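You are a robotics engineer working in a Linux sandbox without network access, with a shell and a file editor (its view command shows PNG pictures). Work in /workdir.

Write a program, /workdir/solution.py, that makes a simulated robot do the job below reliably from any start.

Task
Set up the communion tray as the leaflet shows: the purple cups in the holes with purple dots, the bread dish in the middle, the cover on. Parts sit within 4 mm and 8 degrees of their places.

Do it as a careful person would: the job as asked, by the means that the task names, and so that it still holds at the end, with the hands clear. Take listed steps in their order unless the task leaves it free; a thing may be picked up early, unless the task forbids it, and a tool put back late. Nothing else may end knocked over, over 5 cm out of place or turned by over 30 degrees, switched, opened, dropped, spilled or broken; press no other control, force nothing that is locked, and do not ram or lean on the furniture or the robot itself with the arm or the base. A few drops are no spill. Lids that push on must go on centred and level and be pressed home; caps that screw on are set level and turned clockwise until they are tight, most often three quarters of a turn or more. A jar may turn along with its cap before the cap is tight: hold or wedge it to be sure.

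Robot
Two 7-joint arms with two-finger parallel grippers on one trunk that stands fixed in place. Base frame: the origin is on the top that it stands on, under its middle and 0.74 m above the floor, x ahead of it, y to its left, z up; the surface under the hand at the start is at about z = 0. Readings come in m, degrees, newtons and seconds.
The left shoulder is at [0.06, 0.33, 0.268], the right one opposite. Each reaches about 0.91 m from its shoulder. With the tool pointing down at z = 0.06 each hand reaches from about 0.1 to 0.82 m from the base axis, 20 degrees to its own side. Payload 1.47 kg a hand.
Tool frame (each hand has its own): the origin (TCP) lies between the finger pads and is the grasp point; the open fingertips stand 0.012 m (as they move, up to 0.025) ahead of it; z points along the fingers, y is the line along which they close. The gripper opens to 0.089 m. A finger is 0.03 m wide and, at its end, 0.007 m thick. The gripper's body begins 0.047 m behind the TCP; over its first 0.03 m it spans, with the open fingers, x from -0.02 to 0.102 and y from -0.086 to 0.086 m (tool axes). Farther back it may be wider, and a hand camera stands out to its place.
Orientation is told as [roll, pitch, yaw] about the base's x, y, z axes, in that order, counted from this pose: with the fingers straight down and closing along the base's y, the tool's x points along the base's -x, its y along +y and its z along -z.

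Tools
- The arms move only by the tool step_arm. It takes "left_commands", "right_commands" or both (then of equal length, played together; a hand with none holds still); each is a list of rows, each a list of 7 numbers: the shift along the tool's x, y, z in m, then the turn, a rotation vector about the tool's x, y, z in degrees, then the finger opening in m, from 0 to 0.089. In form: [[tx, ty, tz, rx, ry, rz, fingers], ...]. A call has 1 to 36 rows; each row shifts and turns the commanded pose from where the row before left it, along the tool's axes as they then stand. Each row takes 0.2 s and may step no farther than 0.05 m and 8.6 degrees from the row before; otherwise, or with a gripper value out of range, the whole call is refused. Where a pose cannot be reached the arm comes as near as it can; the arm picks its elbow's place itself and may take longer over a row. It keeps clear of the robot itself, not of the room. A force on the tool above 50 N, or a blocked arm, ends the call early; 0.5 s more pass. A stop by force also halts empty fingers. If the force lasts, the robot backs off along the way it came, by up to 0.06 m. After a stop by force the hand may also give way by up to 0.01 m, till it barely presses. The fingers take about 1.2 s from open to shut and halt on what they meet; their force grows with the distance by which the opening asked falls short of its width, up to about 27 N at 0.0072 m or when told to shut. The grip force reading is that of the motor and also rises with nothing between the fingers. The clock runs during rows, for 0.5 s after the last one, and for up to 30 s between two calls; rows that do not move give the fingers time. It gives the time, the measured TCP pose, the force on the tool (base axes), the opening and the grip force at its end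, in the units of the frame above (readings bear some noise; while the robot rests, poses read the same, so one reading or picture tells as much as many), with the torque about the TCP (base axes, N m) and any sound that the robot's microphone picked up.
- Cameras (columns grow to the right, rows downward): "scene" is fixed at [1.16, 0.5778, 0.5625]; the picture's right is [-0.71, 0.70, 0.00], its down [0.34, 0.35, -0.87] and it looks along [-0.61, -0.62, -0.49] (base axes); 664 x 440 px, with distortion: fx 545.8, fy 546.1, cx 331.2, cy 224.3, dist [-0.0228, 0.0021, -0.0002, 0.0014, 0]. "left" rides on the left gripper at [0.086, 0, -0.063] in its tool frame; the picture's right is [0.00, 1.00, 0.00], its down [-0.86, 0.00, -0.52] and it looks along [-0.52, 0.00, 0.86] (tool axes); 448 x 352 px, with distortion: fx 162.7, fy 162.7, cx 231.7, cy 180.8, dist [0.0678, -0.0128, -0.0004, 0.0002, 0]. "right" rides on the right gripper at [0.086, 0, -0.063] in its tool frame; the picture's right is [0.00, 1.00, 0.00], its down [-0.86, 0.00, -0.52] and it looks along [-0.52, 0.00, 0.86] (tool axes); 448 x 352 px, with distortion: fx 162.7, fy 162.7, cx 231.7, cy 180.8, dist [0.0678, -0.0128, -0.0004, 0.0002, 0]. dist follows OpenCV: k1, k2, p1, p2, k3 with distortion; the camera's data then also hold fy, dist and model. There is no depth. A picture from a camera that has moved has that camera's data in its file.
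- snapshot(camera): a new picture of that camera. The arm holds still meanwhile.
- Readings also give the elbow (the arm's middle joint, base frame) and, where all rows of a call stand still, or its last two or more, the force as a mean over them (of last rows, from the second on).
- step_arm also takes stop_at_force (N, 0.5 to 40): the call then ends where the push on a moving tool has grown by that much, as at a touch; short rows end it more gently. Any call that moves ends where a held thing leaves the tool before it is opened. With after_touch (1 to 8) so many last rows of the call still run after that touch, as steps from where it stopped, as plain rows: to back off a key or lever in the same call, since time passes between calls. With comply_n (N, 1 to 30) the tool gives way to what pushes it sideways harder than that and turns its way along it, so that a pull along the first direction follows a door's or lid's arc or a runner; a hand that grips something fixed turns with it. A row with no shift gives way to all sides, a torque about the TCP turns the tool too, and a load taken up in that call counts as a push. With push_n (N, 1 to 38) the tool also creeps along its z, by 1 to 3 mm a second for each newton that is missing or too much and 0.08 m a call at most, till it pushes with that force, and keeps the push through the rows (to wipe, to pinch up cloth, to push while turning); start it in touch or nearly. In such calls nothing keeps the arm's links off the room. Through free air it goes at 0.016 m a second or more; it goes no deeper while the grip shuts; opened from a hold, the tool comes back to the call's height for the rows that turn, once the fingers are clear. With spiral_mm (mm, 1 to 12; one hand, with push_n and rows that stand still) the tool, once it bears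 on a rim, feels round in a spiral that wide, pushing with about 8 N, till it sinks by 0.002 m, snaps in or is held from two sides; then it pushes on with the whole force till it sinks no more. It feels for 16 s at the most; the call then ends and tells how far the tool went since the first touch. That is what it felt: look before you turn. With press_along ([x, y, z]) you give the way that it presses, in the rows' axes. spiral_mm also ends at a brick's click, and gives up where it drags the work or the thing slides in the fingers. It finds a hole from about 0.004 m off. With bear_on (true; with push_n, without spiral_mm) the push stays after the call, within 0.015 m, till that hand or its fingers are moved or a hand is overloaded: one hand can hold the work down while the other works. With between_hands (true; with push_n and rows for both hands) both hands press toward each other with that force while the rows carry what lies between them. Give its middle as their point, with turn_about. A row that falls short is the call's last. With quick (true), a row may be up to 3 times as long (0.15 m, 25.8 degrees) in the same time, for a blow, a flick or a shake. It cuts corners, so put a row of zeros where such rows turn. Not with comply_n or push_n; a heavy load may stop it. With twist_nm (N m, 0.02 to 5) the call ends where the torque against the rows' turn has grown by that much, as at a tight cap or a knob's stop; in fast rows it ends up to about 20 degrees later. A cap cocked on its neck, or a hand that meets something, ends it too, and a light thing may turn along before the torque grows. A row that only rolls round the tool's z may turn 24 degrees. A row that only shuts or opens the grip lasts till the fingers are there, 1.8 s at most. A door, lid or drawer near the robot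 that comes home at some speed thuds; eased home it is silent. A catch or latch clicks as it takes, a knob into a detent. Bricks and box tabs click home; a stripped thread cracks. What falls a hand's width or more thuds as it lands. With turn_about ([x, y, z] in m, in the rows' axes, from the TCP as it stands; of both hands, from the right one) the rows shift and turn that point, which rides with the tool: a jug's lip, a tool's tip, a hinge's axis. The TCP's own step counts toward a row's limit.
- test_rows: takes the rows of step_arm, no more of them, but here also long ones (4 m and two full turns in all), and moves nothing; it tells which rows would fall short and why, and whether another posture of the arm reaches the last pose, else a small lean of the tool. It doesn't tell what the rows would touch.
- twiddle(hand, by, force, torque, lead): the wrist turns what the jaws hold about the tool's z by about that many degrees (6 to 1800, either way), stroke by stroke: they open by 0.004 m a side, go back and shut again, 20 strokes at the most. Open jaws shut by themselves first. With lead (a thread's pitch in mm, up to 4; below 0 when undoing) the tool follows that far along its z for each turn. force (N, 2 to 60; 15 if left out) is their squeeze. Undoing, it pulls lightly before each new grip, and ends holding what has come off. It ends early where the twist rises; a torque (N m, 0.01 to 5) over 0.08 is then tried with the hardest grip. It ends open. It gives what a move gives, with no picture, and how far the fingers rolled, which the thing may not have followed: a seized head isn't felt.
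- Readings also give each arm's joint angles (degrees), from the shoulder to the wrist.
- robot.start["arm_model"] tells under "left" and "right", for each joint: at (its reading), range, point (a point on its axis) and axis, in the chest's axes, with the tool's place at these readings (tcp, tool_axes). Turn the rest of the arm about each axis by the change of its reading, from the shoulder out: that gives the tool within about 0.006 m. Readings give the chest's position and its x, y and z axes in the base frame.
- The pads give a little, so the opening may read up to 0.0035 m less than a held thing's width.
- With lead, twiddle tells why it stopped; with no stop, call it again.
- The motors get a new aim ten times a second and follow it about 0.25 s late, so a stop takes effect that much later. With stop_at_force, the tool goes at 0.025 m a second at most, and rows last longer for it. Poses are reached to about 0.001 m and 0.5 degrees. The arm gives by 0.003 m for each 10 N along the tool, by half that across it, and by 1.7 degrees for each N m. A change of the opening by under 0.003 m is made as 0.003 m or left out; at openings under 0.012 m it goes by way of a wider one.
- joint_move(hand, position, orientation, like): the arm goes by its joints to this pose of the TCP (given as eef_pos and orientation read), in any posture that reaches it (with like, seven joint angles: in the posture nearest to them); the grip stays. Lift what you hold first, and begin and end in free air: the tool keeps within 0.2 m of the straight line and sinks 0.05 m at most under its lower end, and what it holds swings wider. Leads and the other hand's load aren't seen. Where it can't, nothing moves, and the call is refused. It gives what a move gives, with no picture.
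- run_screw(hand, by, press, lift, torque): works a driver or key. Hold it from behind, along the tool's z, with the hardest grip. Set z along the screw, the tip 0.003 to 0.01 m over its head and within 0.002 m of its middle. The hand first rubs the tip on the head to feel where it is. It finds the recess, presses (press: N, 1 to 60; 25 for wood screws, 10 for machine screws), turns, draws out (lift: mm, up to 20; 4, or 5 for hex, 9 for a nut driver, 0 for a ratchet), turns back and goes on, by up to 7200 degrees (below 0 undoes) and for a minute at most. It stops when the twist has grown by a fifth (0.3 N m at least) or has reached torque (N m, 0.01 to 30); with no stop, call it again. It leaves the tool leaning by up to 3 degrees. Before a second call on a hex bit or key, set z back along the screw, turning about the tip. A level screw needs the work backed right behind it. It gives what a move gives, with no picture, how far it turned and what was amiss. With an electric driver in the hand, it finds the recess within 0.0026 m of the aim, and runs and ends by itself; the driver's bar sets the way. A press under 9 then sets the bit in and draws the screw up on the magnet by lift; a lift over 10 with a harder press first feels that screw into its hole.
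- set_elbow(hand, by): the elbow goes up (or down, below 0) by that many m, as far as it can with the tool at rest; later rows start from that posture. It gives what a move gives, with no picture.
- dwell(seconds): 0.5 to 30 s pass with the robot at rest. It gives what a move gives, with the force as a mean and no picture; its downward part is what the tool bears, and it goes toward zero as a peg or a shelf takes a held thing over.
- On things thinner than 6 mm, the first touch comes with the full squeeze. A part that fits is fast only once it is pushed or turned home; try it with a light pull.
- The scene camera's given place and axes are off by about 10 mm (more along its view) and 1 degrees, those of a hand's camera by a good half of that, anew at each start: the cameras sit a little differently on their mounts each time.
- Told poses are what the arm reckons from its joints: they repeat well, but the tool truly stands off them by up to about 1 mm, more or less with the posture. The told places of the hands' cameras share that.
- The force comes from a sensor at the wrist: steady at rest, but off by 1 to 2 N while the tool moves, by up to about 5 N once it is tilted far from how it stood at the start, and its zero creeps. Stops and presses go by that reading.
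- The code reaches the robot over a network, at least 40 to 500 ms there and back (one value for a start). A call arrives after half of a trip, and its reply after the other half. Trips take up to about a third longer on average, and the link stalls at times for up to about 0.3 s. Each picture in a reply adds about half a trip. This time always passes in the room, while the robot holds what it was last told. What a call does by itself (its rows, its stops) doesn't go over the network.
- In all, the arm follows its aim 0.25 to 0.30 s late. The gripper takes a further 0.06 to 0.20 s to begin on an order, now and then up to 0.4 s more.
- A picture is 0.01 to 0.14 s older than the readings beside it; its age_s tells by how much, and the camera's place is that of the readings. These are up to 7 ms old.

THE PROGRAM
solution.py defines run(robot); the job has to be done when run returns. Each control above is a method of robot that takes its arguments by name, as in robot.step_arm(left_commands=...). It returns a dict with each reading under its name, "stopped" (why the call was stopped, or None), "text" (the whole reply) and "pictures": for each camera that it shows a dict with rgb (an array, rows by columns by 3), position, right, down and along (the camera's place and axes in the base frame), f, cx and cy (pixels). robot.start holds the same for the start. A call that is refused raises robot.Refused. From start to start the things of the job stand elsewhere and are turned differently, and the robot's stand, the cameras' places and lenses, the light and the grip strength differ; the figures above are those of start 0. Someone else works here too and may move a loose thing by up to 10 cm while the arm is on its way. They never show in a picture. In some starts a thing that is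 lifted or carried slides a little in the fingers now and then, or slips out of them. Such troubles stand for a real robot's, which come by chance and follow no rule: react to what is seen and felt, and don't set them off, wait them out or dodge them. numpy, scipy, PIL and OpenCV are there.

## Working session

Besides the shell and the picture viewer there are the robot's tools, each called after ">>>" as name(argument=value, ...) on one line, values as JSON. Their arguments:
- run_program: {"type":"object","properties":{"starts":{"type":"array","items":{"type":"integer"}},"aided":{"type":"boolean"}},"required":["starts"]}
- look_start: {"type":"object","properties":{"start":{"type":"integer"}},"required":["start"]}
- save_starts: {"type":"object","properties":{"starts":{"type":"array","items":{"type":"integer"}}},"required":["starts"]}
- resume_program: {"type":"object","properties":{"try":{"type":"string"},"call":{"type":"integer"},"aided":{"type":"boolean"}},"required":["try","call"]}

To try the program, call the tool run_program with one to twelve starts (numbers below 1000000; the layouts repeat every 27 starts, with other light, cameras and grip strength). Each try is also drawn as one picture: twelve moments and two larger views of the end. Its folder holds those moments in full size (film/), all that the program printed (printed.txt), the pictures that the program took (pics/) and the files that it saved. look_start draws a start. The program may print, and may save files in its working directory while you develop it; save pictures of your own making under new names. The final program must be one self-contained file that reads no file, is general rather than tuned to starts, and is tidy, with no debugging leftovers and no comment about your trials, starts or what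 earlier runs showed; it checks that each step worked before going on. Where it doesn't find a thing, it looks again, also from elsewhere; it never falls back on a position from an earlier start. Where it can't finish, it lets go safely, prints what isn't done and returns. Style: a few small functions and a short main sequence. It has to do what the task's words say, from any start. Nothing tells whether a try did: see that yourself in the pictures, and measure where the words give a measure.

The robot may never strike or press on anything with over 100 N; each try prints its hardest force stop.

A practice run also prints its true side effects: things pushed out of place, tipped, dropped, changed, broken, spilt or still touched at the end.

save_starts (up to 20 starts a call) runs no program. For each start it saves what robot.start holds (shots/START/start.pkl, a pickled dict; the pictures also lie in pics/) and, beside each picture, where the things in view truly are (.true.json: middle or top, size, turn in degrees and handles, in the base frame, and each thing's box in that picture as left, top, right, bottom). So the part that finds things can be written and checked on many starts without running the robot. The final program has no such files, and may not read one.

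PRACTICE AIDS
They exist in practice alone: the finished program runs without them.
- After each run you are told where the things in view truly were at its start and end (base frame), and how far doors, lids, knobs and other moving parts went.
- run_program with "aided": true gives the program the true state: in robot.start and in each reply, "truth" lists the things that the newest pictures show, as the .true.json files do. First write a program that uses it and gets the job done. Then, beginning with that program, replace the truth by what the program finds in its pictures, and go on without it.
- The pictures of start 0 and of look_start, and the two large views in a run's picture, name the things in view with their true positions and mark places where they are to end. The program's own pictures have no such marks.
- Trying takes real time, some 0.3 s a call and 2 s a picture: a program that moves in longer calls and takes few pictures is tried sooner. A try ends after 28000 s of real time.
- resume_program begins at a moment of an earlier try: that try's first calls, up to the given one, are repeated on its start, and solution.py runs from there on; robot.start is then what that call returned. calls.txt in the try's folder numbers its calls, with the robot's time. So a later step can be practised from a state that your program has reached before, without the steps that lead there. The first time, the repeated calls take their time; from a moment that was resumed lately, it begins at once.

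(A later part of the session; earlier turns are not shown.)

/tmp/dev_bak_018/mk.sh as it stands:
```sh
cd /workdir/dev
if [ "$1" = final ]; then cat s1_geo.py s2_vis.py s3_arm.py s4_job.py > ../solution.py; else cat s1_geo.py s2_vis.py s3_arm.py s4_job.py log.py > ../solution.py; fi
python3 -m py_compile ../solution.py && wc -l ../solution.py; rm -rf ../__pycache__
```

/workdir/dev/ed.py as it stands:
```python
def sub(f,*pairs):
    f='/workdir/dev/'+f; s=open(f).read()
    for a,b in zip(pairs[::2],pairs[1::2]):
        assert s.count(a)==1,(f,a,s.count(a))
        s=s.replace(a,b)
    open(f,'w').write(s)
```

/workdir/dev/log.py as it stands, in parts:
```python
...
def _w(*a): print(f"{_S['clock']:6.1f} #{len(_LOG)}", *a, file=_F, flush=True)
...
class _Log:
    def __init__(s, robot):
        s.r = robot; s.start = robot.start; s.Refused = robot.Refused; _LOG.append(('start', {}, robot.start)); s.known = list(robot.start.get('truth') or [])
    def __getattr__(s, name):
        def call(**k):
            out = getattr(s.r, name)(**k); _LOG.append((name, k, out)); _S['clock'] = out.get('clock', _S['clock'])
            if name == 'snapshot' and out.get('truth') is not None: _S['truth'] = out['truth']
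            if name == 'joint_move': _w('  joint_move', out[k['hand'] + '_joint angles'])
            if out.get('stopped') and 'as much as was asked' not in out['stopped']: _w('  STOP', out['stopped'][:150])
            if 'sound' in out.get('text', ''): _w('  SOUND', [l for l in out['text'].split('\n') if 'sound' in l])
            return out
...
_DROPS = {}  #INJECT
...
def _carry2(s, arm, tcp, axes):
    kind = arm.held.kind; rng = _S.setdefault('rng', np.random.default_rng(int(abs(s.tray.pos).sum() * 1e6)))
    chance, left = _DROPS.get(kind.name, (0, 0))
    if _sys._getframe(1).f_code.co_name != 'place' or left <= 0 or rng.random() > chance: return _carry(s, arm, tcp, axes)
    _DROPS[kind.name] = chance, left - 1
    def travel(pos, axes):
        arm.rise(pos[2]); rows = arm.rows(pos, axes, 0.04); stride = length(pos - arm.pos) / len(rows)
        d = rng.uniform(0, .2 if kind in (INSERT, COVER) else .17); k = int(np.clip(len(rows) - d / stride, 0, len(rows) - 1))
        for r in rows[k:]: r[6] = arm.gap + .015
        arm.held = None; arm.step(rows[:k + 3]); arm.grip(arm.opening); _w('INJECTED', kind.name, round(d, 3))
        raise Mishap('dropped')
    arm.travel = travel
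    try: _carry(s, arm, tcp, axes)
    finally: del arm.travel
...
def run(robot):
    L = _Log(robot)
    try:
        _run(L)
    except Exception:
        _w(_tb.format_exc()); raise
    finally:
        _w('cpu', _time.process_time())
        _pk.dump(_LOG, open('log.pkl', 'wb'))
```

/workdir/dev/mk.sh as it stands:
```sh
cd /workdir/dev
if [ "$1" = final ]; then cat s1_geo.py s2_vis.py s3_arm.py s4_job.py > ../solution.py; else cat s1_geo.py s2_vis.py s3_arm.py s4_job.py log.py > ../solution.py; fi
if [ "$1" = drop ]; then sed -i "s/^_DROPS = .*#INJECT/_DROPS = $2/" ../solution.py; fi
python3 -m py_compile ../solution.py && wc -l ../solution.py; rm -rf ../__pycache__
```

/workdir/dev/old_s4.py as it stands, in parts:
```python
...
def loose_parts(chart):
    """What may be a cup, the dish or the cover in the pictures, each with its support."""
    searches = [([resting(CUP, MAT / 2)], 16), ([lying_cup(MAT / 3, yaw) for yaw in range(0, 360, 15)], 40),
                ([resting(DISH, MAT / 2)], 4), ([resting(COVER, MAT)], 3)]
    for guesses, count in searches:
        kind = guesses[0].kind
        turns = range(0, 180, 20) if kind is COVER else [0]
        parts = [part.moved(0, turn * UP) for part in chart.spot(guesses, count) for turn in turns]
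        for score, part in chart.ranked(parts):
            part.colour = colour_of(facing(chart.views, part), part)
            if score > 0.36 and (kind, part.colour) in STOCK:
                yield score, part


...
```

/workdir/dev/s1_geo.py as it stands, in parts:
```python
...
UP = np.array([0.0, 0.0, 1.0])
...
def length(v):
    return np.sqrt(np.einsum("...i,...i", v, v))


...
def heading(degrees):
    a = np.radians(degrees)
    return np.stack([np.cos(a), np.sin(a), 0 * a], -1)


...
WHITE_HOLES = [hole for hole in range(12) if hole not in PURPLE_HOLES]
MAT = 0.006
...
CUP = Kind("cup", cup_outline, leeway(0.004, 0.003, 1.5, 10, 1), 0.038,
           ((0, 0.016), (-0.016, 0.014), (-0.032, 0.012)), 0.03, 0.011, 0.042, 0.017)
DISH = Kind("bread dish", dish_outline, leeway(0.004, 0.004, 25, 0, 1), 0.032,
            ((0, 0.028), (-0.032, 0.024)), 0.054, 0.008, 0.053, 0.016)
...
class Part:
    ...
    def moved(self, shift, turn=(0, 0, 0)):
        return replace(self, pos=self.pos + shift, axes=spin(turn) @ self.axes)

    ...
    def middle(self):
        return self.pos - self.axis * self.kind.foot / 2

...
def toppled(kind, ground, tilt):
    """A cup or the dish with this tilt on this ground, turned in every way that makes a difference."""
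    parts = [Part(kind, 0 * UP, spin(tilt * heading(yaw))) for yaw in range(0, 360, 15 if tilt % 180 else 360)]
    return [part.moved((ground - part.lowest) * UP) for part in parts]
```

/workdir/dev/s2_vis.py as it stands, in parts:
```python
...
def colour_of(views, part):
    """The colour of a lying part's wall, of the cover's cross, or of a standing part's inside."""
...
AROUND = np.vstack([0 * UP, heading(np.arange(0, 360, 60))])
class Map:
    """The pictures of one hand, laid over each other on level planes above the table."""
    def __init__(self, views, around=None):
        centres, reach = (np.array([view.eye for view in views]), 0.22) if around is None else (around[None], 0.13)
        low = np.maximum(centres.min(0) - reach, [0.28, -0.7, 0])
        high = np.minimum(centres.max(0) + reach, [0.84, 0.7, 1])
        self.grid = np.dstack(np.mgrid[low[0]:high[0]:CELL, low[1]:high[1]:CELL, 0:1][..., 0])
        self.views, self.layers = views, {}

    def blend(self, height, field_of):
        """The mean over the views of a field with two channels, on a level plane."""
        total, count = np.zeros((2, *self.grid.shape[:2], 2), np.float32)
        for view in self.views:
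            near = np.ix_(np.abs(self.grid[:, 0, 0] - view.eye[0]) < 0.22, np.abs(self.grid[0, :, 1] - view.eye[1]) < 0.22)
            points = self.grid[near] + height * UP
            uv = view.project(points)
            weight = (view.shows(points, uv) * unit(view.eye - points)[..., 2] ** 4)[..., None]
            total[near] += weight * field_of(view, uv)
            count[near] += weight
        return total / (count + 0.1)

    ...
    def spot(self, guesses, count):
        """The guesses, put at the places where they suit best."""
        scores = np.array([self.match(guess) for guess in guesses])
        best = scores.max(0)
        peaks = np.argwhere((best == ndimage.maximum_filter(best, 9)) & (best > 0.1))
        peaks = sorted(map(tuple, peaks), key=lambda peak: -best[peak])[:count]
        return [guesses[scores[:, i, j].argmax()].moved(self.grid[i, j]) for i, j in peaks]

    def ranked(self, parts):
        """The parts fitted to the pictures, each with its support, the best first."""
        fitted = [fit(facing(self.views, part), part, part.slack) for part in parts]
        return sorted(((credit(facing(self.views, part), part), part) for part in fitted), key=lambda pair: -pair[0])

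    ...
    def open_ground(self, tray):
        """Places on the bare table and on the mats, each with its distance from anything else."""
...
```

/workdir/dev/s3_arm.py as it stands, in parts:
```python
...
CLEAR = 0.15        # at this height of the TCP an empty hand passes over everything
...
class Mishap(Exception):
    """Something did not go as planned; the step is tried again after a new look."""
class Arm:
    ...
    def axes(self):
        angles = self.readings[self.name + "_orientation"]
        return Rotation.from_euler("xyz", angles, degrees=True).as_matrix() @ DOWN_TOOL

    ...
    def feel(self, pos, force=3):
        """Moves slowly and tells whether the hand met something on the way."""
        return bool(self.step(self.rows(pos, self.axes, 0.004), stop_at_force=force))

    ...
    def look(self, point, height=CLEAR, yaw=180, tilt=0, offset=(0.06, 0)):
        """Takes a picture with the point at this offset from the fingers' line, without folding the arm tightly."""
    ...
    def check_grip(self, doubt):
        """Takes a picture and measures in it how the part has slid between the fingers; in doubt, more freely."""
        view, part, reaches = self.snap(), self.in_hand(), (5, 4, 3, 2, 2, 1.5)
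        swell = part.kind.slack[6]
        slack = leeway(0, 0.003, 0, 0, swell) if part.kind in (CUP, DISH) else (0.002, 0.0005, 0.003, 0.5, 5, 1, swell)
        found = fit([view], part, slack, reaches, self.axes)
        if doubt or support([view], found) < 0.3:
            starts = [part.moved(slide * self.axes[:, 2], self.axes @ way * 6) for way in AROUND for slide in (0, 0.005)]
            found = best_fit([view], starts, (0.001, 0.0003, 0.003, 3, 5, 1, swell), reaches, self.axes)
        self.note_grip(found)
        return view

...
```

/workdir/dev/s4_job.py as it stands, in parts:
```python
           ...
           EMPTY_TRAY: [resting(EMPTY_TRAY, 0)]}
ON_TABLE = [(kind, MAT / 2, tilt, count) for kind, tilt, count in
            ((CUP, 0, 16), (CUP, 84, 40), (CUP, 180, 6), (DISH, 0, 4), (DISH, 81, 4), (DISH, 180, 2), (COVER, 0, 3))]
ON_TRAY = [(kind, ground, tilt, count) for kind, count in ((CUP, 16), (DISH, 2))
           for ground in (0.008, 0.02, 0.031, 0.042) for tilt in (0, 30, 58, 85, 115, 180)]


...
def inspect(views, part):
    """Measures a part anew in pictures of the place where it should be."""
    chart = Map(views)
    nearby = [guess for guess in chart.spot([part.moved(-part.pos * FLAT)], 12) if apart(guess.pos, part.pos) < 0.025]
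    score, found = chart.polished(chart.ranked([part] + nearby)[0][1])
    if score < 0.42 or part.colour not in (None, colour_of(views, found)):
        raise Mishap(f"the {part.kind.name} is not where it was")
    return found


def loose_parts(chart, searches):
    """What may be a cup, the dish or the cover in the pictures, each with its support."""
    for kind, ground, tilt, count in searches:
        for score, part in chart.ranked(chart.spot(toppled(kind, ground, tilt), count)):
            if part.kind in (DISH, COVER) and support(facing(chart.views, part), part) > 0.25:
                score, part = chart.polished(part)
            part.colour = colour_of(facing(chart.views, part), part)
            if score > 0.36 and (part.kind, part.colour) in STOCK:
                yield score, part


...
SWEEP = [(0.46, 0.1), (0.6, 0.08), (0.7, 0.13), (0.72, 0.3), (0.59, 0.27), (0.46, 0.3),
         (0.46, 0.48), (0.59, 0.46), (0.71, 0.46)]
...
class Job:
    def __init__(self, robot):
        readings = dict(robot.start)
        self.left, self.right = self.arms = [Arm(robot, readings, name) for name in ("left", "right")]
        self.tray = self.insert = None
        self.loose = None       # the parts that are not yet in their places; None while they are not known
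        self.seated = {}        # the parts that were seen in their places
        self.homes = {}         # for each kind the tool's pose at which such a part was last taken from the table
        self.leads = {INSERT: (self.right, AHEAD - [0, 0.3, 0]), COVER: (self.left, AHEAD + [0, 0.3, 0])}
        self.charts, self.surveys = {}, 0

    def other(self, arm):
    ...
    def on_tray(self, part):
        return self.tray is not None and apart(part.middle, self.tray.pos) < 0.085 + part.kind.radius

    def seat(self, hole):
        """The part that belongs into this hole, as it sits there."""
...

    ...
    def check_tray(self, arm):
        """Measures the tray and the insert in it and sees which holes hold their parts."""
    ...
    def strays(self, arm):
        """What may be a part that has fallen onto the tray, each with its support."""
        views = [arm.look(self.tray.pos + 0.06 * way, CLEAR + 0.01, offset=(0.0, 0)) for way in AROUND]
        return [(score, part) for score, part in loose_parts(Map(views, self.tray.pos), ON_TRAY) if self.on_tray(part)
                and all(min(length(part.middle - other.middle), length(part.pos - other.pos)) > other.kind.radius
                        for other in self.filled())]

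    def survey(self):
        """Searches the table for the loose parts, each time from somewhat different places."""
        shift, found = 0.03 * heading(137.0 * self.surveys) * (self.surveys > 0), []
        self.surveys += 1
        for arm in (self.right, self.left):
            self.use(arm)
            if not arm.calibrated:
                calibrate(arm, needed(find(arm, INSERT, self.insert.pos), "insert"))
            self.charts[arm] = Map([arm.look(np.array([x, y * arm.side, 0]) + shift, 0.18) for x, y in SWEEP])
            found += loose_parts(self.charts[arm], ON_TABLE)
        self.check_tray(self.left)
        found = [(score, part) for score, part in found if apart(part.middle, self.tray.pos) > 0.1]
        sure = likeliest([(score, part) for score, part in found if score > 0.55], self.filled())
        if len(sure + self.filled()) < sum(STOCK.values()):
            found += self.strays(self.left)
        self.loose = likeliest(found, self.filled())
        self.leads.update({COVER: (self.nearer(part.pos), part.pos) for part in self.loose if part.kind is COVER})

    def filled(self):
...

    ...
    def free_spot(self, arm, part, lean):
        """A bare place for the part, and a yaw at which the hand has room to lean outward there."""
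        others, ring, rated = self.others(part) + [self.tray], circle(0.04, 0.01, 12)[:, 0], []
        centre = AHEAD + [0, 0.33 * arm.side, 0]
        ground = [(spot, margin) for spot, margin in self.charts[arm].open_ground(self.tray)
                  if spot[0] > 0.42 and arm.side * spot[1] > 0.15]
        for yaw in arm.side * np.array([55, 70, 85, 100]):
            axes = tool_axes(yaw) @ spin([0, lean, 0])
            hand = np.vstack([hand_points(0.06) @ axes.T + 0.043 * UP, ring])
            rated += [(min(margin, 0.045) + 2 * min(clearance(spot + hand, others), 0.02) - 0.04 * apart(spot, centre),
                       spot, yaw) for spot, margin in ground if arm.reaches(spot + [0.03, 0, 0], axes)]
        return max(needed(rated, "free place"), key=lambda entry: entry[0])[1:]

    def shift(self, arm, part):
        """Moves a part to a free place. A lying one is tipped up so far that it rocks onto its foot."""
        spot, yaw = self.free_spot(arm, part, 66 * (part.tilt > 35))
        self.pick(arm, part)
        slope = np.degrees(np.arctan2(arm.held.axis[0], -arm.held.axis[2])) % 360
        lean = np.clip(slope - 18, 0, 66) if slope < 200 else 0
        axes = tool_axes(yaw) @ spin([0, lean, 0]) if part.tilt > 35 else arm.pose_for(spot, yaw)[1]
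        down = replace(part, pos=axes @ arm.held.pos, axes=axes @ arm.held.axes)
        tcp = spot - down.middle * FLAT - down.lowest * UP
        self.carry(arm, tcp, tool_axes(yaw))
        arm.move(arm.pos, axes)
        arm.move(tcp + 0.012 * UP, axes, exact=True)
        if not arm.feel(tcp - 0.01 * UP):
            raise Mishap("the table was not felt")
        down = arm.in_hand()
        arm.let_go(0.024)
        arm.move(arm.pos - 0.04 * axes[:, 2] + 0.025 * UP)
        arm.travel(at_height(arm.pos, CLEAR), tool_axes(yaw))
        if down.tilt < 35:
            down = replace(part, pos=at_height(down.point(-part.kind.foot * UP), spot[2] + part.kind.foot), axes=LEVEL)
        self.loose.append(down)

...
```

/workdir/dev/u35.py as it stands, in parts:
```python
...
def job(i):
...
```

```bash
cd /workdir/dev; cp -r /workdir/dev /tmp/dev_bak_019 2>/dev/null; python3 - <<'E'
from ed import sub
sub('log.py',
"out = getattr(s.r, name)(**k); _LOG.append((name, k, out));",
"out = getattr(s.r, name)(**k); _LOG.append((name, k, {a: b for a, b in out.items() if a not in ('pictures', 'text')}));",
"_LOG.append(('start', {}, robot.start));", "_LOG.append(('start', {}, {a: b for a, b in robot.start.items() if a != 'pictures'}));",
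"chance, left = _DROPS.get(kind.name, (0, 0))", "key = arm.held.colour if kind is CUP else kind.name; chance, left = _DROPS.get(key, (0, 0))",
"_DROPS[kind.name] = chance, left - 1", "_DROPS[key] = chance, left - 1",
"_w('cpu', _time.process_time())", "import resource; _w('cpu', _time.process_time(), 'MB', resource.getrusage(0).ru_maxrss // 1000)")
sub('s1_geo.py',
'''    return [part.moved((ground - part.lowest) * UP) for part in parts]
''','''    return [part.moved((ground - part.lowest) * UP) for part in parts]


def lodged(kind, height, tilts):
    """A cup or the dish with its middle at this height, with any of these tilts and turned every way."""
    return [part.moved(height * UP - part.middle) for tilt in tilts for part in toppled(kind, 0, tilt)]
''')
sub('s2_vis.py',
'''            near = np.ix_(np.abs(self.grid[:, 0, 0] - view.eye[0]) < 0.22, np.abs(self.grid[0, :, 1] - view.eye[1]) < 0.22)
''','''            near = np.ix_(*(np.abs(axis - eye) < 0.22 for axis, eye in zip(self.ticks, view.eye)))
''',
'''        self.views, self.layers = views, {}
''','''        self.views, self.layers, self.ticks = views, {}, (self.grid[:, 0, 0], self.grid[0, :, 1])
''')
sub('s3_arm.py',
'''            starts = [part.moved(slide * self.axes[:, 2], self.axes @ way * 6) for way in AROUND for slide in (0, 0.005)]
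''','''            starts = [part.moved(slid * self.axes[:, 2], self.axes @ way * 6) for way in AROUND for slid in (0, 0.005)]
''')
sub('s4_job.py',
'''ON_TABLE = [(kind, MAT / 2, tilt, count) for kind, tilt, count in
''','''ON_TABLE = [(toppled(kind, MAT / 2, tilt), count) for kind, tilt, count in
''',
'''ON_TRAY = [(kind, ground, tilt, count) for kind, count in ((CUP, 16), (DISH, 2))
           for ground in (0.008, 0.02, 0.031, 0.042) for tilt in (0, 30, 58, 85, 115, 180)]
''','''ON_TRAY = [(lodged(kind, height, tilts), count)
           for kind, heights, count in ((CUP, (0.032, 0.04, 0.048, 0.057), 8), (DISH, (0.044, 0.052, 0.06), 1))
           for height in heights for tilts in ((0, 20), (40, 55), (70, 85, 100), (125, 150, 180))]
''',
'''    for kind, ground, tilt, count in searches:
        for score, part in chart.ranked(chart.spot(toppled(kind, ground, tilt), count)):
''','''    for guesses, count in searches:
        for score, part in chart.ranked(chart.spot(guesses, count)):
''',
'''    if score < 0.42 or part.colour''','''    if score < (0.35 if part.tilt > 20 else 0.42) or part.colour''',
'''        self.charts, self.surveys = {}, 0
''','''        self.ground, self.surveys = {}, 0
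''',
'''        views = [arm.look(self.tray.pos + 0.06 * way, CLEAR + 0.01, offset=(0.0, 0)) for way in AROUND]
        return [(score, part) for score, part in loose_parts(Map(views, self.tray.pos), ON_TRAY) if self.on_tray(part)
                and all(min(length(part.middle - other.middle), length(part.pos - other.pos)) > other.kind.radius
                        for other in self.filled())]
''','''        views = [arm.look(self.tray.pos, CLEAR + 0.01, yaw, offset=(0.045, side))
                 for yaw in (100, 180, 260) for side in (-0.06, 0.06)]
        chart, empty = Map(views, self.tray.pos), [hole for hole in WHITE_HOLES if hole not in self.seated]
        found = [(score, part) for score, part in loose_parts(chart, ON_TRAY)
                 if self.on_tray(part) and part.middle[2] > 0.027
                 and all(min(length(part.middle - other.middle), length(part.pos - other.pos)) > other.kind.radius + 0.004
                         for other in self.filled())]
        misplaced = chart.ranked([replace(self.seat(hole), colour="purple") for hole in empty])
        return found + [(score, part) for score, part in misplaced if score > 0.5 and colour_of(views, part) == "purple"]
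''',
'''        shift, found = 0.03 * heading(137.0 * self.surveys) * (self.surveys > 0), []
''','''        shift, charts, found = 0.03 * heading(137.0 * self.surveys) * (self.surveys > 0), {}, []
''',
'''            self.charts[arm] = Map([arm.look(np.array([x, y * arm.side, 0]) + shift, 0.18) for x, y in SWEEP])
            found += loose_parts(self.charts[arm], ON_TABLE)
        self.check_tray(self.left)
''','''            charts[arm] = Map([arm.look(np.array([x, y * arm.side, 0]) + shift, 0.18) for x, y in SWEEP])
            found += loose_parts(charts[arm], ON_TABLE)
        self.check_tray(self.left)
        self.ground = {arm: list(chart.open_ground(self.tray)) for arm, chart in charts.items()}
''',
'''        ground = [(spot, margin) for spot, margin in self.charts[arm].open_ground(self.tray)
                  if spot[0] > 0.42 and arm.side * spot[1] > 0.15]
''','''        ground = [(spot, margin) for spot, margin in self.ground[arm] if spot[0] > 0.42 and arm.side * spot[1] > 0.15]
''',
'''        lean = np.clip(slope - 18, 0, 66) if slope < 200 else 0
''','''        lean = np.clip(slope - (18 if slope < 93 else 84), 0, 66) if slope < 200 else 0
''',
'''        if not arm.feel(tcp - 0.01 * UP):
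            raise Mishap("the table was not felt")
''','''        arm.feel(tcp - 0.012 * UP)
''')
E
sh mk.sh; python3 u35.py "range(0,61,4)"
```

```text
1247 ../solution.py
0 0 20s [] false []
4 0 17s [] false []
8 13 17s [] false []
12 13 16s [] false ['0.38p[ 0.46 -0.11  0.02]t175']
16 15 16s [] false []
20 4 17s [] false []
24 4 18s [] false []
28 7 18s [] false []
32 9 17s [] false []
36 9 15s [] false ['0.36w[0.67 0.11 0.01]t79']
40 14 17s [] false []
44 3 16s [] false []
48 3 15s ['weak[ 0.488 -0.192  0.013]t84:0.48,t82,0mm'] false []
52 2 15s [] false []
56 5 16s [] false []
60 5 17s [] false []
```

```bash
cd /workdir/dev; sh mk.sh drop "{'white':(.6,4),'bread dish':(.8,1),'cover':(.8,2)}"; grep -n "^_DROPS" ../solution.py
```

```text
1247 ../solution.py
1221:_DROPS = {'white':(.6,4),'bread dish':(.8,1),'cover':(.8,2)}
```

>>> run_program(starts=[0,2,4,7,9,13], aided=true)

```text
start 0: the program ran to its end; ended at 994 s after 693 calls; force stops 0; side effects: none; picture: runs/020_start0/film.png
truly, at the start (base frame, m): communion tray middle [0.52, -0.025, 0.014], turned 172.0 degrees; cup insert middle [0.442, -0.394, 0.015], turned -49.0 degrees; communion cup middle [0.668, -0.259, 0.025], turned 90.0 degrees; communion cup middle [0.668, -0.192, 0.025], turned 90.0 degrees; communion cup middle [0.677, -0.345, 0.025], turned 89.0 degrees; communion cup middle [0.604, -0.325, 0.025], turned 90.0 degrees; communion cup middle [0.604, -0.192, 0.025], turned 90.0 degrees; communion cup middle [0.604, -0.259, 0.025], turned 90.0 degrees; communion cup middle [0.654, 0.314, 0.025], turned -92.0 degrees; communion cup middle [0.665, 0.138, 0.025], turned 90.0 degrees; communion cup middle [0.731, 0.223, 0.012], turned 84.0 degrees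; communion cup middle [0.601, 0.138, 0.025], turned 90.0 degrees; communion cup middle [0.601, 0.205, 0.025], turned 90.0 degrees; communion cup middle [0.601, 0.271, 0.025], turned 90.0 degrees; bread dish middle [0.669, -0.439, 0.02], turned -75.0 degrees; tray cover middle [0.462, 0.238, 0.058], turned 90.0 degrees
truly, at the end (base frame, m): communion tray middle [0.52, -0.025, 0.014], turned 172.0 degrees; cup insert middle [0.521, -0.024, 0.027], turned -91.0 degrees; communion cup middle [0.519, -0.095, 0.023], turned 95.0 degrees; communion cup middle [0.668, -0.192, 0.025], turned 90.0 degrees; communion cup middle [0.677, -0.345, 0.025], turned 89.0 degrees; communion cup middle [0.451, -0.023, 0.023], turned 93.0 degrees; communion cup middle [0.542, -0.079, 0.033], turned 37.0 degrees; communion cup middle [0.604, -0.259, 0.025], turned 90.0 degrees; communion cup middle [0.59, -0.025, 0.023], turned -95.0 degrees; communion cup middle [0.665, 0.138, 0.025], turned 90.0 degrees; communion cup middle [0.731, 0.223, 0.012], turned 84.0 degrees; communion cup middle [0.521, 0.046, 0.023], turned 88.0 degrees; communion cup middle [0.601, 0.205, 0.025], turned 90.0 degrees; communion cup middle [0.601, 0.271, 0.025], turned 90.0 degrees; bread dish middle [0.669, -0.439, 0.02], turned -75.0 degrees; tray cover middle [0.462, 0.238, 0.058], turned 90.0 degrees
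Not as planned: dropped.
Not as planned: the fingers met something on the way to the cup.
Not as planned: the fingers met something on the way to the cup.
Not as planned: the fingers met something on the way to the cup.
Not as planned: the fingers met something on the way to the cup.
Not as planned: the fingers met something on the way to the cup.
Not as planned: the fingers met something on the way to the cup.
Not done: the white cups in their holes; the bread dish in the middle; the cover on

start 2: the program ran to its end; ended at 1881 s after 1307 calls; force stops 0; side effects: none; picture: runs/020_start2/film.png
truly, at the start (base frame, m): communion tray middle [0.519, -0.028, 0.014], turned 104.0 degrees; cup insert middle [0.452, -0.306, 0.015], turned 89.0 degrees; communion cup middle [0.654, -0.276, 0.025], turned 89.0 degrees; communion cup middle [0.655, -0.209, 0.025], turned 89.0 degrees; communion cup middle [0.72, -0.341, 0.013], turned 106.0 degrees; communion cup middle [0.509, -0.434, 0.025], turned 135.0 degrees; communion cup middle [0.576, -0.225, 0.025], turned -180.0 degrees; communion cup middle [0.583, -0.352, 0.025], turned -7.0 degrees; communion cup middle [0.62, 0.347, 0.025], turned 93.0 degrees; communion cup middle [0.699, 0.175, 0.019], turned 108.0 degrees; communion cup middle [0.666, 0.269, 0.025], turned -43.0 degrees; communion cup middle [0.579, 0.146, 0.025], turned 87.0 degrees; communion cup middle [0.59, 0.23, 0.025], turned -179.0 degrees; communion cup middle [0.587, 0.279, 0.025], turned 87.0 degrees; bread dish middle [0.646, -0.458, 0.02], turned -144.0 degrees; tray cover middle [0.446, 0.255, 0.058], turned 87.0 degrees
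truly, at the end (base frame, m): communion tray middle [0.519, -0.028, 0.014], turned 104.0 degrees; cup insert middle [0.52, -0.027, 0.027], turned 91.0 degrees; communion cup middle [0.52, -0.097, 0.023], turned 93.0 degrees; communion cup middle [0.486, -0.088, 0.023], turned 88.0 degrees; communion cup middle [0.459, -0.064, 0.025], turned -106.0 degrees; communion cup middle [0.59, -0.027, 0.023], turned 136.0 degrees; communion cup middle [0.581, -0.061, 0.023], turned 150.0 degrees; tray cover middle [0.497, 0.017, 0.076], turned 85.0 degrees; drain board middle [0.514, -0.307, 0.003], turned 89.0 degrees; drain board middle [0.509, 0.251, 0.003], turned 87.0 degrees
Not as planned: dropped.
Not as planned: dropped.
Not as planned: dropped.
Not as planned: dropped.
Not as planned: the cup is not between the fingers.
Not as planned: dropped.
Not as planned: dropped.
Not as planned: the cover is not to be seen.
Not as planned: the cover is not where it was.
The cover does not sit right and is taken off again.
Not as planned: the cover is not where it was.
Not as planned: dropped.
Not as planned: the cover is not where it was.
Not as planned: the cover is not where it was.
Not as planned: the cover is not where it was.
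Not as planned: the cover is not where it was.
Not as planned: the cover is not to be seen.
Not as planned: the cover is not where it was.
Not as planned: the cover is not where it was.
Not as planned: the cover is not where it was.
Not done: the cover on

start 4: the program crashed; ended at 70 s after 47 calls; force stops 0; side effects: communion insert is still touched; picture: runs/020_start4/film.png
truly, at the start (base frame, m): communion tray middle [0.513, -0.028, 0.014], turned 81.0 degrees; cup insert middle [0.425, -0.294, 0.015], turned -5.0 degrees; communion cup middle [0.673, -0.432, 0.025], turned -153.0 degrees; communion cup middle [0.68, -0.233, 0.025], turned 123.0 degrees; communion cup middle [0.662, -0.309, 0.025], turned -141.0 degrees; communion cup middle [0.6, -0.366, 0.025], turned 158.0 degrees; communion cup middle [0.681, -0.367, 0.025], turned 14.0 degrees; communion cup middle [0.601, -0.265, 0.025], turned 90.0 degrees; communion cup middle [0.675, 0.235, 0.025], turned 35.0 degrees; communion cup middle [0.659, 0.154, 0.025], turned 165.0 degrees; communion cup middle [0.629, 0.337, 0.025], turned 175.0 degrees; communion cup middle [0.592, 0.145, 0.025], turned 87.0 degrees; communion cup middle [0.596, 0.212, 0.025], turned 87.0 degrees; communion cup middle [0.6, 0.278, 0.025], turned 87.0 degrees; bread dish middle [0.597, -0.445, 0.02], turned 110.0 degrees; tray cover middle [0.46, 0.253, 0.058], turned 87.0 degrees
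truly, at the end (base frame, m): communion tray middle [0.514, -0.028, 0.014], turned 81.0 degrees; cup insert middle [0.514, -0.028, 0.056], turned 0.0 degrees; communion cup middle [0.673, -0.432, 0.025], turned -153.0 degrees; communion cup middle [0.68, -0.233, 0.025], turned 123.0 degrees; communion cup middle [0.662, -0.309, 0.025], turned -141.0 degrees; communion cup middle [0.6, -0.366, 0.025], turned 158.0 degrees; communion cup middle [0.681, -0.367, 0.025], turned 14.0 degrees; communion cup middle [0.601, -0.265, 0.025], turned 90.0 degrees; communion cup middle [0.675, 0.235, 0.025], turned 35.0 degrees; communion cup middle [0.659, 0.154, 0.025], turned 165.0 degrees; communion cup middle [0.629, 0.337, 0.025], turned 175.0 degrees; communion cup middle [0.592, 0.145, 0.025], turned 87.0 degrees; communion cup middle [0.596, 0.212, 0.025], turned 87.0 degrees; communion cup middle [0.6, 0.278, 0.025], turned 87.0 degrees; bread dish middle [0.597, -0.445, 0.02], turned 110.0 degrees; tray cover middle [0.46, 0.253, 0.058], turned 87.0 degrees
Traceback (most recent call last):
  File "solution.py", line 1242, in run
    _run(L)
    ~~~~^^^
  File "solution.py", line 1123, in run
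    if not attempt(job.advance) and not any(attempt(job.recover) for _ in range(3)):
           ~~~~~~~^^^^^^^^^^^^^
  File "solution.py", line 1111, in attempt
    action()
    ~~~~~~^^
  File "solution.py", line 1087, in advance
    self.set_on_tray(places[0])
    ~~~~~~~~~~~~~~~~^^^^^^^^^^^
  File "solution.py", line 1068, in set_on_tray
    self.place(arm, lambda view: at_height(self.tray.pos, kind.seat), 180 if kind is INSERT else 90 * arm.side)
    ~~~~~~~~~~^^^^^^^^^^^^^^^^^^^^^^^^^^^^^^^^^^^^^^^^^^^^^^^^^^^^^^^^^^^^^^^^^^^^^^^^^^^^^^^^^^^^^^^^^^^^^^^^^
  File "solution.py", line 1166, in g
    r = f(*a, **k)
  File "solution.py", line 953, in place
    view = arm.check_grip(doubt=count > 0)
  File "solution.py", line 643, in check_grip
    found = best_fit([view], starts, (0.001, 0.0003, 0.003, 3, 5, 1, swell), reaches, self.axes)
  File "solution.py", line 1167, in g
    if who == 'check_grip': _w('   prior', _near(a[1]))
                                           ~~~~~^^^^^^
  File "solution.py", line 1135, in _near
    T = [o for o in _S['truth'] if p.kind.name.split()[-1] in o['name'].split()[-1]]
                                   ^^^^^^
AttributeError: 'list' object has no attribute 'kind'

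start 7: the program ran to its end; ended at 1259 s after 687 calls; force stops 0; side effects: none; picture: runs/020_start7/film.png
truly, at the start (base frame, m): communion tray middle [0.539, -0.039, 0.014], turned 3.0 degrees; cup insert middle [0.45, -0.371, 0.015], turned 160.0 degrees; communion cup middle [0.665, -0.265, 0.025], turned 90.0 degrees; communion cup middle [0.665, -0.198, 0.025], turned 90.0 degrees; communion cup middle [0.682, -0.469, 0.019], turned -106.0 degrees; communion cup middle [0.601, -0.331, 0.025], turned 90.0 degrees; communion cup middle [0.58, -0.192, 0.025], turned -95.0 degrees; communion cup middle [0.601, -0.265, 0.025], turned 90.0 degrees; communion cup middle [0.559, 0.147, 0.025], turned 98.0 degrees; communion cup middle [0.667, 0.269, 0.025], turned 51.0 degrees; communion cup middle [0.595, 0.355, 0.025], turned 175.0 degrees; communion cup middle [0.61, 0.142, 0.025], turned 88.0 degrees; communion cup middle [0.612, 0.209, 0.025], turned 88.0 degrees; communion cup middle [0.615, 0.275, 0.025], turned 88.0 degrees; bread dish middle [0.663, -0.397, 0.022], turned -104.0 degrees; tray cover middle [0.446, 0.307, 0.058], turned 88.0 degrees
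truly, at the end (base frame, m): communion tray middle [0.539, -0.039, 0.014], turned 3.0 degrees; cup insert middle [0.54, -0.039, 0.027], turned 180.0 degrees; communion cup middle [0.539, -0.109, 0.023], turned 93.0 degrees; communion cup middle [0.665, -0.198, 0.025], turned 90.0 degrees; communion cup middle [0.682, -0.469, 0.019], turned -106.0 degrees; communion cup middle [0.609, -0.039, 0.023], turned 92.0 degrees; communion cup middle [0.557, -0.147, 0.013], turned -75.0 degrees; communion cup middle [0.601, -0.265, 0.025], turned 90.0 degrees; communion cup middle [0.54, 0.03, 0.023], turned 96.0 degrees; communion cup middle [0.667, 0.269, 0.025], turned 51.0 degrees; communion cup middle [0.595, 0.355, 0.025], turned 175.0 degrees; communion cup middle [0.469, -0.039, 0.023], turned 84.0 degrees; communion cup middle [0.576, 0.027, 0.031], turned 82.0 degrees; communion cup middle [0.615, 0.275, 0.025], turned 88.0 degrees; bread dish middle [0.663, -0.397, 0.022], turned -104.0 degrees; tray cover middle [0.446, 0.307, 0.058], turned 88.0 degrees
Not as planned: dropped.
Not as planned: dropped.
Not as planned: the fingers met something on the way to the cup.
Not as planned: the fingers met something on the way to the cup.
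Not as planned: the fingers met something on the way to the cup.
Not as planned: the fingers met something on the way to the cup.
Not as planned: the fingers met something on the way to the cup.
Not done: the white cups in their holes; the bread dish in the middle; the cover on

start 9: the program ran to its end; ended at 2033 s after 1341 calls; force stops 0; side effects: none; picture: runs/020_start9/film.png
truly, at the start (base frame, m): communion tray middle [0.449, -0.077, 0.014], turned 84.0 degrees; cup insert middle [0.443, -0.35, 0.015], turned -178.0 degrees; communion cup middle [0.581, -0.512, 0.019], turned -5.0 degrees; communion cup middle [0.681, -0.261, 0.025], turned -120.0 degrees; communion cup middle [0.657, -0.32, 0.025], turned 123.0 degrees; communion cup middle [0.601, -0.381, 0.025], turned 90.0 degrees; communion cup middle [0.601, -0.248, 0.025], turned 90.0 degrees; communion cup middle [0.601, -0.315, 0.025], turned 90.0 degrees; communion cup middle [0.687, 0.227, 0.025], turned -67.0 degrees; communion cup middle [0.665, 0.088, 0.025], turned 90.0 degrees; communion cup middle [0.68, 0.303, 0.025], turned -138.0 degrees; communion cup middle [0.601, 0.088, 0.025], turned 90.0 degrees; communion cup middle [0.615, 0.271, 0.025], turned 171.0 degrees; communion cup middle [0.601, 0.221, 0.025], turned 90.0 degrees; bread dish middle [0.655, -0.448, 0.022], turned 156.0 degrees; tray cover middle [0.462, 0.188, 0.058], turned 90.0 degrees
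truly, at the end (base frame, m): communion tray middle [0.449, -0.078, 0.014], turned 84.0 degrees; tray cover middle [0.448, -0.079, 0.073], turned 90.0 degrees; drain board middle [0.525, -0.348, 0.003], turned 90.0 degrees; drain board middle [0.525, 0.188, 0.003], turned 90.0 degrees
Not as planned: the insert is not where it was.
Not as planned: dropped.
Not as planned: dropped.
Not as planned: dropped.
Not as planned: dropped.
Not as planned: dropped.
Not as planned: the cup is not where it was.
Not as planned: dropped.
Not as planned: the cover is not where it was.
The cover does not sit right and is taken off again.
Not as planned: a part has left its place.
Not as planned: a part has left its place.
Not as planned: the fingers met something on the way to the cup.
The tray is set up.

start 13: the program ran to its end; ended at 2336 s after 1445 calls; force stops 0; side effects: none; picture: runs/020_start13/film.png
truly, at the start (base frame, m): communion tray middle [0.467, -0.009, 0.014], turned 90.0 degrees; cup insert middle [0.434, -0.327, 0.015], turned 80.0 degrees; communion cup middle [0.733, -0.217, 0.012], turned -79.0 degrees; communion cup middle [0.659, -0.336, 0.025], turned -28.0 degrees; communion cup middle [0.729, -0.402, 0.012], turned 64.0 degrees; communion cup middle [0.601, -0.331, 0.025], turned 90.0 degrees; communion cup middle [0.601, -0.198, 0.025], turned 90.0 degrees; communion cup middle [0.601, -0.265, 0.025], turned 90.0 degrees; communion cup middle [0.721, 0.328, 0.013], turned 100.0 degrees; communion cup middle [0.681, 0.36, 0.025], turned 176.0 degrees; communion cup middle [0.675, 0.2, 0.025], turned -68.0 degrees; communion cup middle [0.614, 0.164, 0.025], turned 96.0 degrees; communion cup middle [0.608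, 0.23, 0.025], turned 96.0 degrees; communion cup middle [0.598, 0.328, 0.025], turned -48.0 degrees; bread dish middle [0.671, -0.463, 0.016], turned -6.0 degrees; tray cover middle [0.441, 0.284, 0.058], turned 5.0 degrees
truly, at the end (base frame, m): communion tray middle [0.467, -0.009, 0.014], turned 90.0 degrees; cup insert middle [0.467, -0.01, 0.027], turned 90.0 degrees; communion cup middle [0.537, -0.009, 0.023], turned 67.0 degrees; communion cup middle [0.527, -0.044, 0.023], turned -21.0 degrees; communion cup middle [0.407, -0.048, 0.023], turned 99.0 degrees; communion cup middle [0.467, -0.08, 0.023], turned 96.0 degrees; communion cup middle [0.502, -0.07, 0.023], turned 88.0 degrees; communion cup middle [0.432, -0.07, 0.023], turned 86.0 degrees; communion cup middle [0.397, -0.012, 0.023], turned -89.0 degrees; communion cup middle [0.466, 0.061, 0.023], turned 95.0 degrees; communion cup middle [0.528, 0.024, 0.024], turned 143.0 degrees; communion cup middle [0.407, 0.024, 0.023], turned 6.0 degrees; bread dish middle [0.467, -0.012, 0.037], turned -4.0 degrees; tray cover middle [0.463, 0.125, 0.076], turned -46.0 degrees; drain board middle [0.525, -0.298, 0.003], turned 90.0 degrees; drain board middle [0.529, 0.255, 0.003], turned 96.0 degrees
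Not as planned: dropped.
Not as planned: dropped.
Not as planned: dropped.
Not as planned: dropped.
Not as planned: dropped.
Not as planned: the cover is not to be seen.
Not as planned: the cover is not to be seen.
Not as planned: the cover is not to be seen.
Not as planned: the cover is not where it was.
Not as planned: the cover is not to be seen.
Not as planned: the cover is not to be seen.
Not as planned: the cover is not to be seen.
Not as planned: the cover is not to be seen.
Not as planned: the cover is not to be seen.
Not as planned: the cover is not to be seen.
Not as planned: the cover is not to be seen.
Not as planned: the cover is not to be seen.
Not as planned: the cover is not to be seen.
Not done: the cover on
```

```bash
cd /workdir/runs; for s in 0 7; do echo == $s; awk '/INJECTED/{f=1} f' 020_start$s/log.txt | grep -v "^           " | cut -c1-260 | head -48; done; grep cpu 020_*/log.txt
```

```text
== 0
 282.2 #294 INJECTED cup 0.038
 282.2 #294 MISHAP dropped
 282.2 #294 recover []
 338.3 #353   find.polished [] -> [0.835 < tray [ 0.5217 -0.0244  0.0141] t0 b0 d[1.7 0.6 0.1] t0 y172.0>]
 338.3 #353   find.polished [] -> [0.316 < tray [ 0.46   -0.0027  0.014 ] t0 b0 FALSE>]
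 338.3 #353   find.polished [] -> [0.287 < tray [ 0.516  -0.0471  0.0139] t0 b0 d[ -4.  -22.1  -0.1] t0 y172.0>]
 346.4 #362   holes 4 ['0.75p', '0.16w', '0.21w', '0.72p', '0.14w', '0.11w', '0.75p', '0.09w', '0.07w', '0.72p', '0.13w', '0.20w', '0.04w'] < insert [ 0.5221 -0.024   0.0195] t0 b-1 d[ 1.1 -0.   0.5] t0 y-91.0> < tray [ 0.5216 -0.0246  0.0141] t0 b0 d[1.6 0.4 
 360.5 #380   strays 8.4 [[0.468 <white cup [ 0.5435 -0.078   0.0336] t83 b124 d[1.5 1.  0.6] t81 y38.0>] [0.463 <white cup [ 0.5435 -0.078   0.0334] t83 b124 d[1.5 1.  0.4] t81 y38.0>] [0.418 <purple cup [0.5261 0.0451 0.0468] t39 b-25 d[ 5.1 -0.9 23.8] t0 y8
 360.5 #380 survey
 373.2 #381 shift [ right <white cup [ 0.5435 -0.078   0.0336] t83 b124 d[1.5 1.  0.6] t81 y38.0>]
 373.2 #381   shift.free_spot [right] -> [[ 0.5005 -0.3334  0.006 ] ]
 373.2 #381 pick [ right <white cup [ 0.5435 -0.078   0.0336] t83 b124 d[1.5 1.  0.6] t81 y38.0>]
 376.9 #387   inspect.polished [] -> [0.428 <white cup [ 0.542  -0.0799  0.034 ] t82 b126 d[ 0.  -0.9  1. ] t81 y38.0>]
 376.9 #387   pick.best_grasp [right] -> [0.012 [ 0.542  -0.0799  0.0493] M]
 380.3 #391   pick.fit [[v383 v386 v390]] -> <white cup [ 0.5427 -0.0797  0.0337] t85 b126 d[ 0.7 -0.7  0.7] t81 y38.0>
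 380.3 #391     support 0.75
 380.3 #391     support 0.61
 383.1 #393   feel True [ 0.7 -0.3 11.3] z 0.0592
 383.1 #393 MISHAP the fingers met something on the way to the cup
 383.1 #393 recover []
 430.9 #448   joint_move [-9.0, 27.4, -0.6, 88.0, 0.0, 64.7, -9.8]
 444.1 #453   find.polished [] -> [0.820 < tray [ 0.5219 -0.0246  0.014 ] t0 b0 d[1.9 0.4 0. ] t0 y172.0>]
 444.1 #453   find.polished [] -> [0.300 < tray [ 0.4564 -0.0037  0.014 ] t0 b0 FALSE>]
 444.1 #453   find.polished [] -> [0.282 < tray [ 0.5184 -0.05    0.0139] t0 b0 d[ -1.6 -25.   -0.1] t0 y172.0>]
 452.2 #462   holes 4 ['0.77p', '0.16w', '0.20w', '0.71p', '0.10w', '0.04w', '0.74p', '0.06w', '0.10w', '0.71p', '0.12w', '0.20w', '0.03w'] < insert [ 0.5222 -0.024   0.0195] t0 b-0 d[1.2 0.  0.5] t0 y-91.0> < tray [ 0.5217 -0.0245  0.014 ] t0 b0 d[1.7 0.5 0. 
 464.8 #480   strays 9.4 [[0.467 <white cup [ 0.5436 -0.0783  0.0334] t83 b123 d[1.6 0.7 0.4] t81 y38.0>] [0.433 <purple cup [0.5258 0.045  0.0476] t36 b-27 d[ 4.8 -1.  24.6] t0 y88.0>] [0.414 <purple cup [ 0.5898 -0.0247  0.048 ] t22 b73 d[-0.2  0.3 25. ] t0 
 464.8 #480 survey
 477.6 #481 shift [ right <white cup [ 0.5436 -0.0783  0.0334] t83 b123 d[1.6 0.7 0.4] t81 y38.0>]
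 477.6 #481   shift.free_spot [right] -> [[ 0.5005 -0.3325  0.006 ] ]
 477.6 #481 pick [ right <white cup [ 0.5436 -0.0783  0.0334] t83 b123 d[1.6 0.7 0.4] t81 y38.0>]
 482.5 #487   inspect.polished [] -> [0.452 <white cup [ 0.5429 -0.0795  0.034 ] t85 b123 d[ 0.9 -0.5  1. ] t81 y38.0>]
 482.5 #487   pick.best_grasp [right] -> [0.013 [ 0.5429 -0.0795  0.0482] M]
 486.5 #491   pick.fit [[v483 v486 v490]] -> <white cup [ 0.5429 -0.0794  0.0338] t84 b124 d[ 0.9 -0.4  0.8] t81 y38.0>
 486.5 #491     support 0.71
 486.5 #491     support 0.66
 489.4 #493   feel True [ 0.2 -0.7 11. ] z 0.0592
 489.4 #493 MISHAP the fingers met something on the way to the cup
 489.4 #493 recover []
 538.3 #548   joint_move [-13.9, 33.3, -0.4, 78.7, 0.3, 67.8, -14.3]
 550.0 #553   find.polished [] -> [0.833 < tray [ 0.5227 -0.0237  0.014 ] t0 b0 d[ 2.7  1.3 -0. ] t0 y172.0>]
 550.0 #553   find.polished [] -> [0.312 < tray [ 0.4575 -0.0031  0.014 ] t0 b0 FALSE>]
 550.0 #553   find.polished [] -> [0.245 < tray [ 0.5532 -0.0501  0.0139] t0 b0 FALSE>]
 557.9 #562   holes 4 ['0.77p', '0.15w', '0.24w', '0.63p', '0.11w', '0.08w', '0.74p', '0.06w', '0.15w', '0.68p', '0.11w', '0.21w', '0.08w'] < insert [ 0.5223 -0.0243  0.0195] t0 b-0 d[ 1.3 -0.3  0.5] t0 y-91.0> < tray [ 0.5219 -0.0248  0.014 ] t0 b0 d[ 1.9  0.
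 571.4 #580   strays 9.4 [[0.471 <white cup [ 0.5436 -0.0783  0.0334] t83 b124 d[1.6 0.7 0.4] t81 y38.0>] [0.471 <white cup [ 0.5436 -0.0783  0.0336] t83 b124 d[1.6 0.7 0.6] t81 y38.0>] [0.379 <purple cup [0.5264 0.043  0.0498] t38 b-30 d[ 5.4 -3.  26.8] t0 y8
 571.4 #580 survey
 584.3 #581 shift [ right <white cup [ 0.5436 -0.0783  0.0334] t83 b124 d[1.6 0.7 0.4] t81 y38.0>]
 584.3 #581   shift.free_spot [right] -> [[ 0.4986 -0.3264  0.006 ] ]
 584.3 #581 pick [ right <white cup [ 0.5436 -0.0783  0.0334] t83 b124 d[1.6 0.7 0.4] t81 y38.0>]
== 7
 368.2 #296 INJECTED cup 0.057
 368.2 #296 MISHAP dropped
 368.2 #296 recover []
 439.5 #355   find.polished [] -> [0.888 < tray [ 0.5406 -0.0385  0.0143] t0 b0 d[1.6 0.5 0.3] t0 y3.0>]
 439.5 #355   find.polished [] -> [0.277 < tray [ 0.4794 -0.0576  0.014 ] t0 b0 FALSE>]
 439.5 #355   find.polished [] -> [0.220 < tray [0.5624 0.0007 0.014 ] t0 b0 FALSE>]
 450.7 #364   holes 4 ['0.79p', '0.17w', '0.14w', '0.78p', '0.13w', '0.05w', '0.84p', '0.10w', '0.09w', '0.79p', '0.15w', '0.19w', '0.10w'] < insert [ 0.5391 -0.0391  0.0195] t0 b0 d[ 0.1 -0.1  0.5] t0 y180.0> < tray [ 0.5396 -0.0391  0.0143] t0 b0 d[ 0.6 -0.1
 450.7 #364 survey
 450.7 #364 pick [ left <white cup [0.6116 0.2084 0.0257] t1 b-0 d[-0.4 -0.6  0.7] t0 y88.0> 150.090]
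 457.2 #370   inspect.polished [] -> [0.896 <white cup [0.6111 0.2084 0.0255] t3 b1 d[-0.9 -0.6  0.5] t0 y88.0>]
 457.2 #370   pick.best_grasp [left] -> [0.013 [0.6125 0.209  0.0555] M]
 461.4 #374   pick.fit [[v366 v369 v373]] -> <white cup [0.6112 0.2085 0.0254] t2 b1 d[-0.8 -0.5  0.4] t0 y88.0>
 461.4 #374     support 0.69
 461.4 #374     support 0.89
 465.5 #376   feel False [0.4 0.1 0.5] z 0.0559
 468.0 #377   grip 0.023 0.0308 19.5 [-0.2, 0.2, 0.8]
 468.0 #377 place [ left  150.090]
 473.8 #380   grip 0.023 0.0228 0.1 [-0.2, 0.3, 0.5]
 473.8 #380 INJECTED cup 0.039
 473.8 #380 MISHAP dropped
 473.8 #380 recover []
 556.0 #440   find.polished [] -> [0.849 < tray [ 0.5398 -0.039   0.0143] t0 b0 d[ 0.8 -0.   0.3] t0 y3.0>]
 556.0 #440   find.polished [] -> [0.284 < tray [ 0.4753 -0.0594  0.014 ] t0 b0 FALSE>]
 556.0 #440   find.polished [] -> [0.240 < tray [ 5.65e-01 -5.00e-04  1.41e-02] t0 b0 FALSE>]
 567.2 #449   holes 4 ['0.80p', '0.18w', '0.03w', '0.80p', '0.11w', '0.08w', '0.84p', '0.12w', '0.05w', '0.79p', '0.18w', '0.14w', '0.11w'] < insert [ 0.539  -0.0394  0.0195] t0 b-0 d[ 0.  -0.4  0.5] t0 y180.0> < tray [ 0.5394 -0.0392  0.0143] t0 b0 d[ 0.4 -0.
 584.8 #467   strays 9.2 [[0.428 <white cup [0.5749 0.0279 0.0291] t51 b81 d[-0.1  0.9 -1.9] t51 y82.0>] [0.401 <purple cup [ 0.5425 -0.1068  0.0487] t41 b28 d[ 3.5  2.2 25.7] t0 y93.0>] [0.378 <purple cup [0.5431 0.0286 0.0504] t38 b-27 d[ 3.1 -1.4 27.4] t0 y
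 584.8 #467 survey
 584.8 #467 shift [ left <white cup [0.5749 0.0279 0.0291] t51 b81 d[-0.1  0.9 -1.9] t51 y82.0>]
 584.8 #467   shift.free_spot [left] -> [[0.553  0.4326 0.    ] ]
 584.8 #467 pick [ left <white cup [0.5749 0.0279 0.0291] t51 b81 d[-0.1  0.9 -1.9] t51 y82.0>]
 600.3 #473   inspect.polished [] -> [0.503 <white cup [0.575  0.0274 0.0303] t52 b83 d[ 0.   0.4 -0.7] t51 y82.0>]
 600.3 #473   pick.best_grasp [left] -> [-0.008 [0.5755 0.0314 0.0544] M]
 606.0 #477   pick.fit [[v469 v472 v476]] -> <white cup [0.5752 0.0274 0.0308] t52 b83 d[ 0.2  0.4 -0.2] t51 y82.0>
 606.0 #477     support 0.66
 606.0 #477     support 0.7
 610.1 #479   feel True [ 0.4  0.1 11. ] z 0.0659
 610.1 #479 MISHAP the fingers met something on the way to the cup
 610.1 #479 recover []
 626.3 #489   joint_move [20.7, 36.6, -0.3, 73.4, 0.2, 70.5, 20.2]
 692.0 #540   find.polished [] -> [0.831 < tray [ 0.5396 -0.039   0.0142] t0 b0 d[ 0.6 -0.   0.2] t0 y3.0>]
 692.0 #540   find.polished [] -> [0.254 < tray [ 0.4735 -0.0589  0.014 ] t0 b0 FALSE>]
 692.0 #540   find.polished [] -> [0.230 < tray [ 0.565 -0.     0.014] t0 b0 FALSE>]
 704.0 #549   holes 4 ['0.77p', '0.18w', '0.03w', '0.78p', '0.11w', '0.07w', '0.84p', '0.06w', '0.09w', '0.76p', '0.21w', '0.14w', '0.11w'] < insert [ 0.5396 -0.0391  0.0195] t0 b0 d[ 0.6 -0.1  0.5] t0 y180.0> < tray [ 0.5398 -0.0392  0.0142] t0 b0 d[ 0.8 -0.2
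 720.7 #563   joint_move [39.1, 48.2, -0.6, 57.4, 0.1, 74.7, 118.7]
 722.9 #568   strays 8.8 [[0.393 <purple cup [ 0.5418 -0.1073  0.0479] t41 b26 d[ 2.8  1.7 24.9] t0 y93.0>] [0.380 <white cup [0.5744 0.0279 0.0292] t52 b81 d[-0.6  0.9 -1.8] t51 y82.0>] [0.374 <purple cup [0.541  0.0288 0.0478] t39 b-27 d[ 1.  -1.2 24.8] t0 y
 722.9 #568 survey
 722.9 #568 shift [ left <white cup [0.5744 0.0279 0.0292] t52 b81 d[-0.6  0.9 -1.8] t51 y82.0>]
 722.9 #568   shift.free_spot [left] -> [[0.5462 0.4352 0.    ] ]
020_start0/log.txt: 994.1 #983 cpu 219.976299923 MB 383
020_start13/log.txt:2335.5 #1991 cpu 565.371406934 MB 374
020_start2/log.txt:1880.8 #1753 cpu 325.298795017 MB 356
020_start4/log.txt:  69.6 #66 cpu 4.384050172 MB 169
020_start7/log.txt:1258.8 #971 cpu 195.448838977 MB 381
020_start9/log.txt:2033.1 #1792 cpu 259.072397266 MB 390
```

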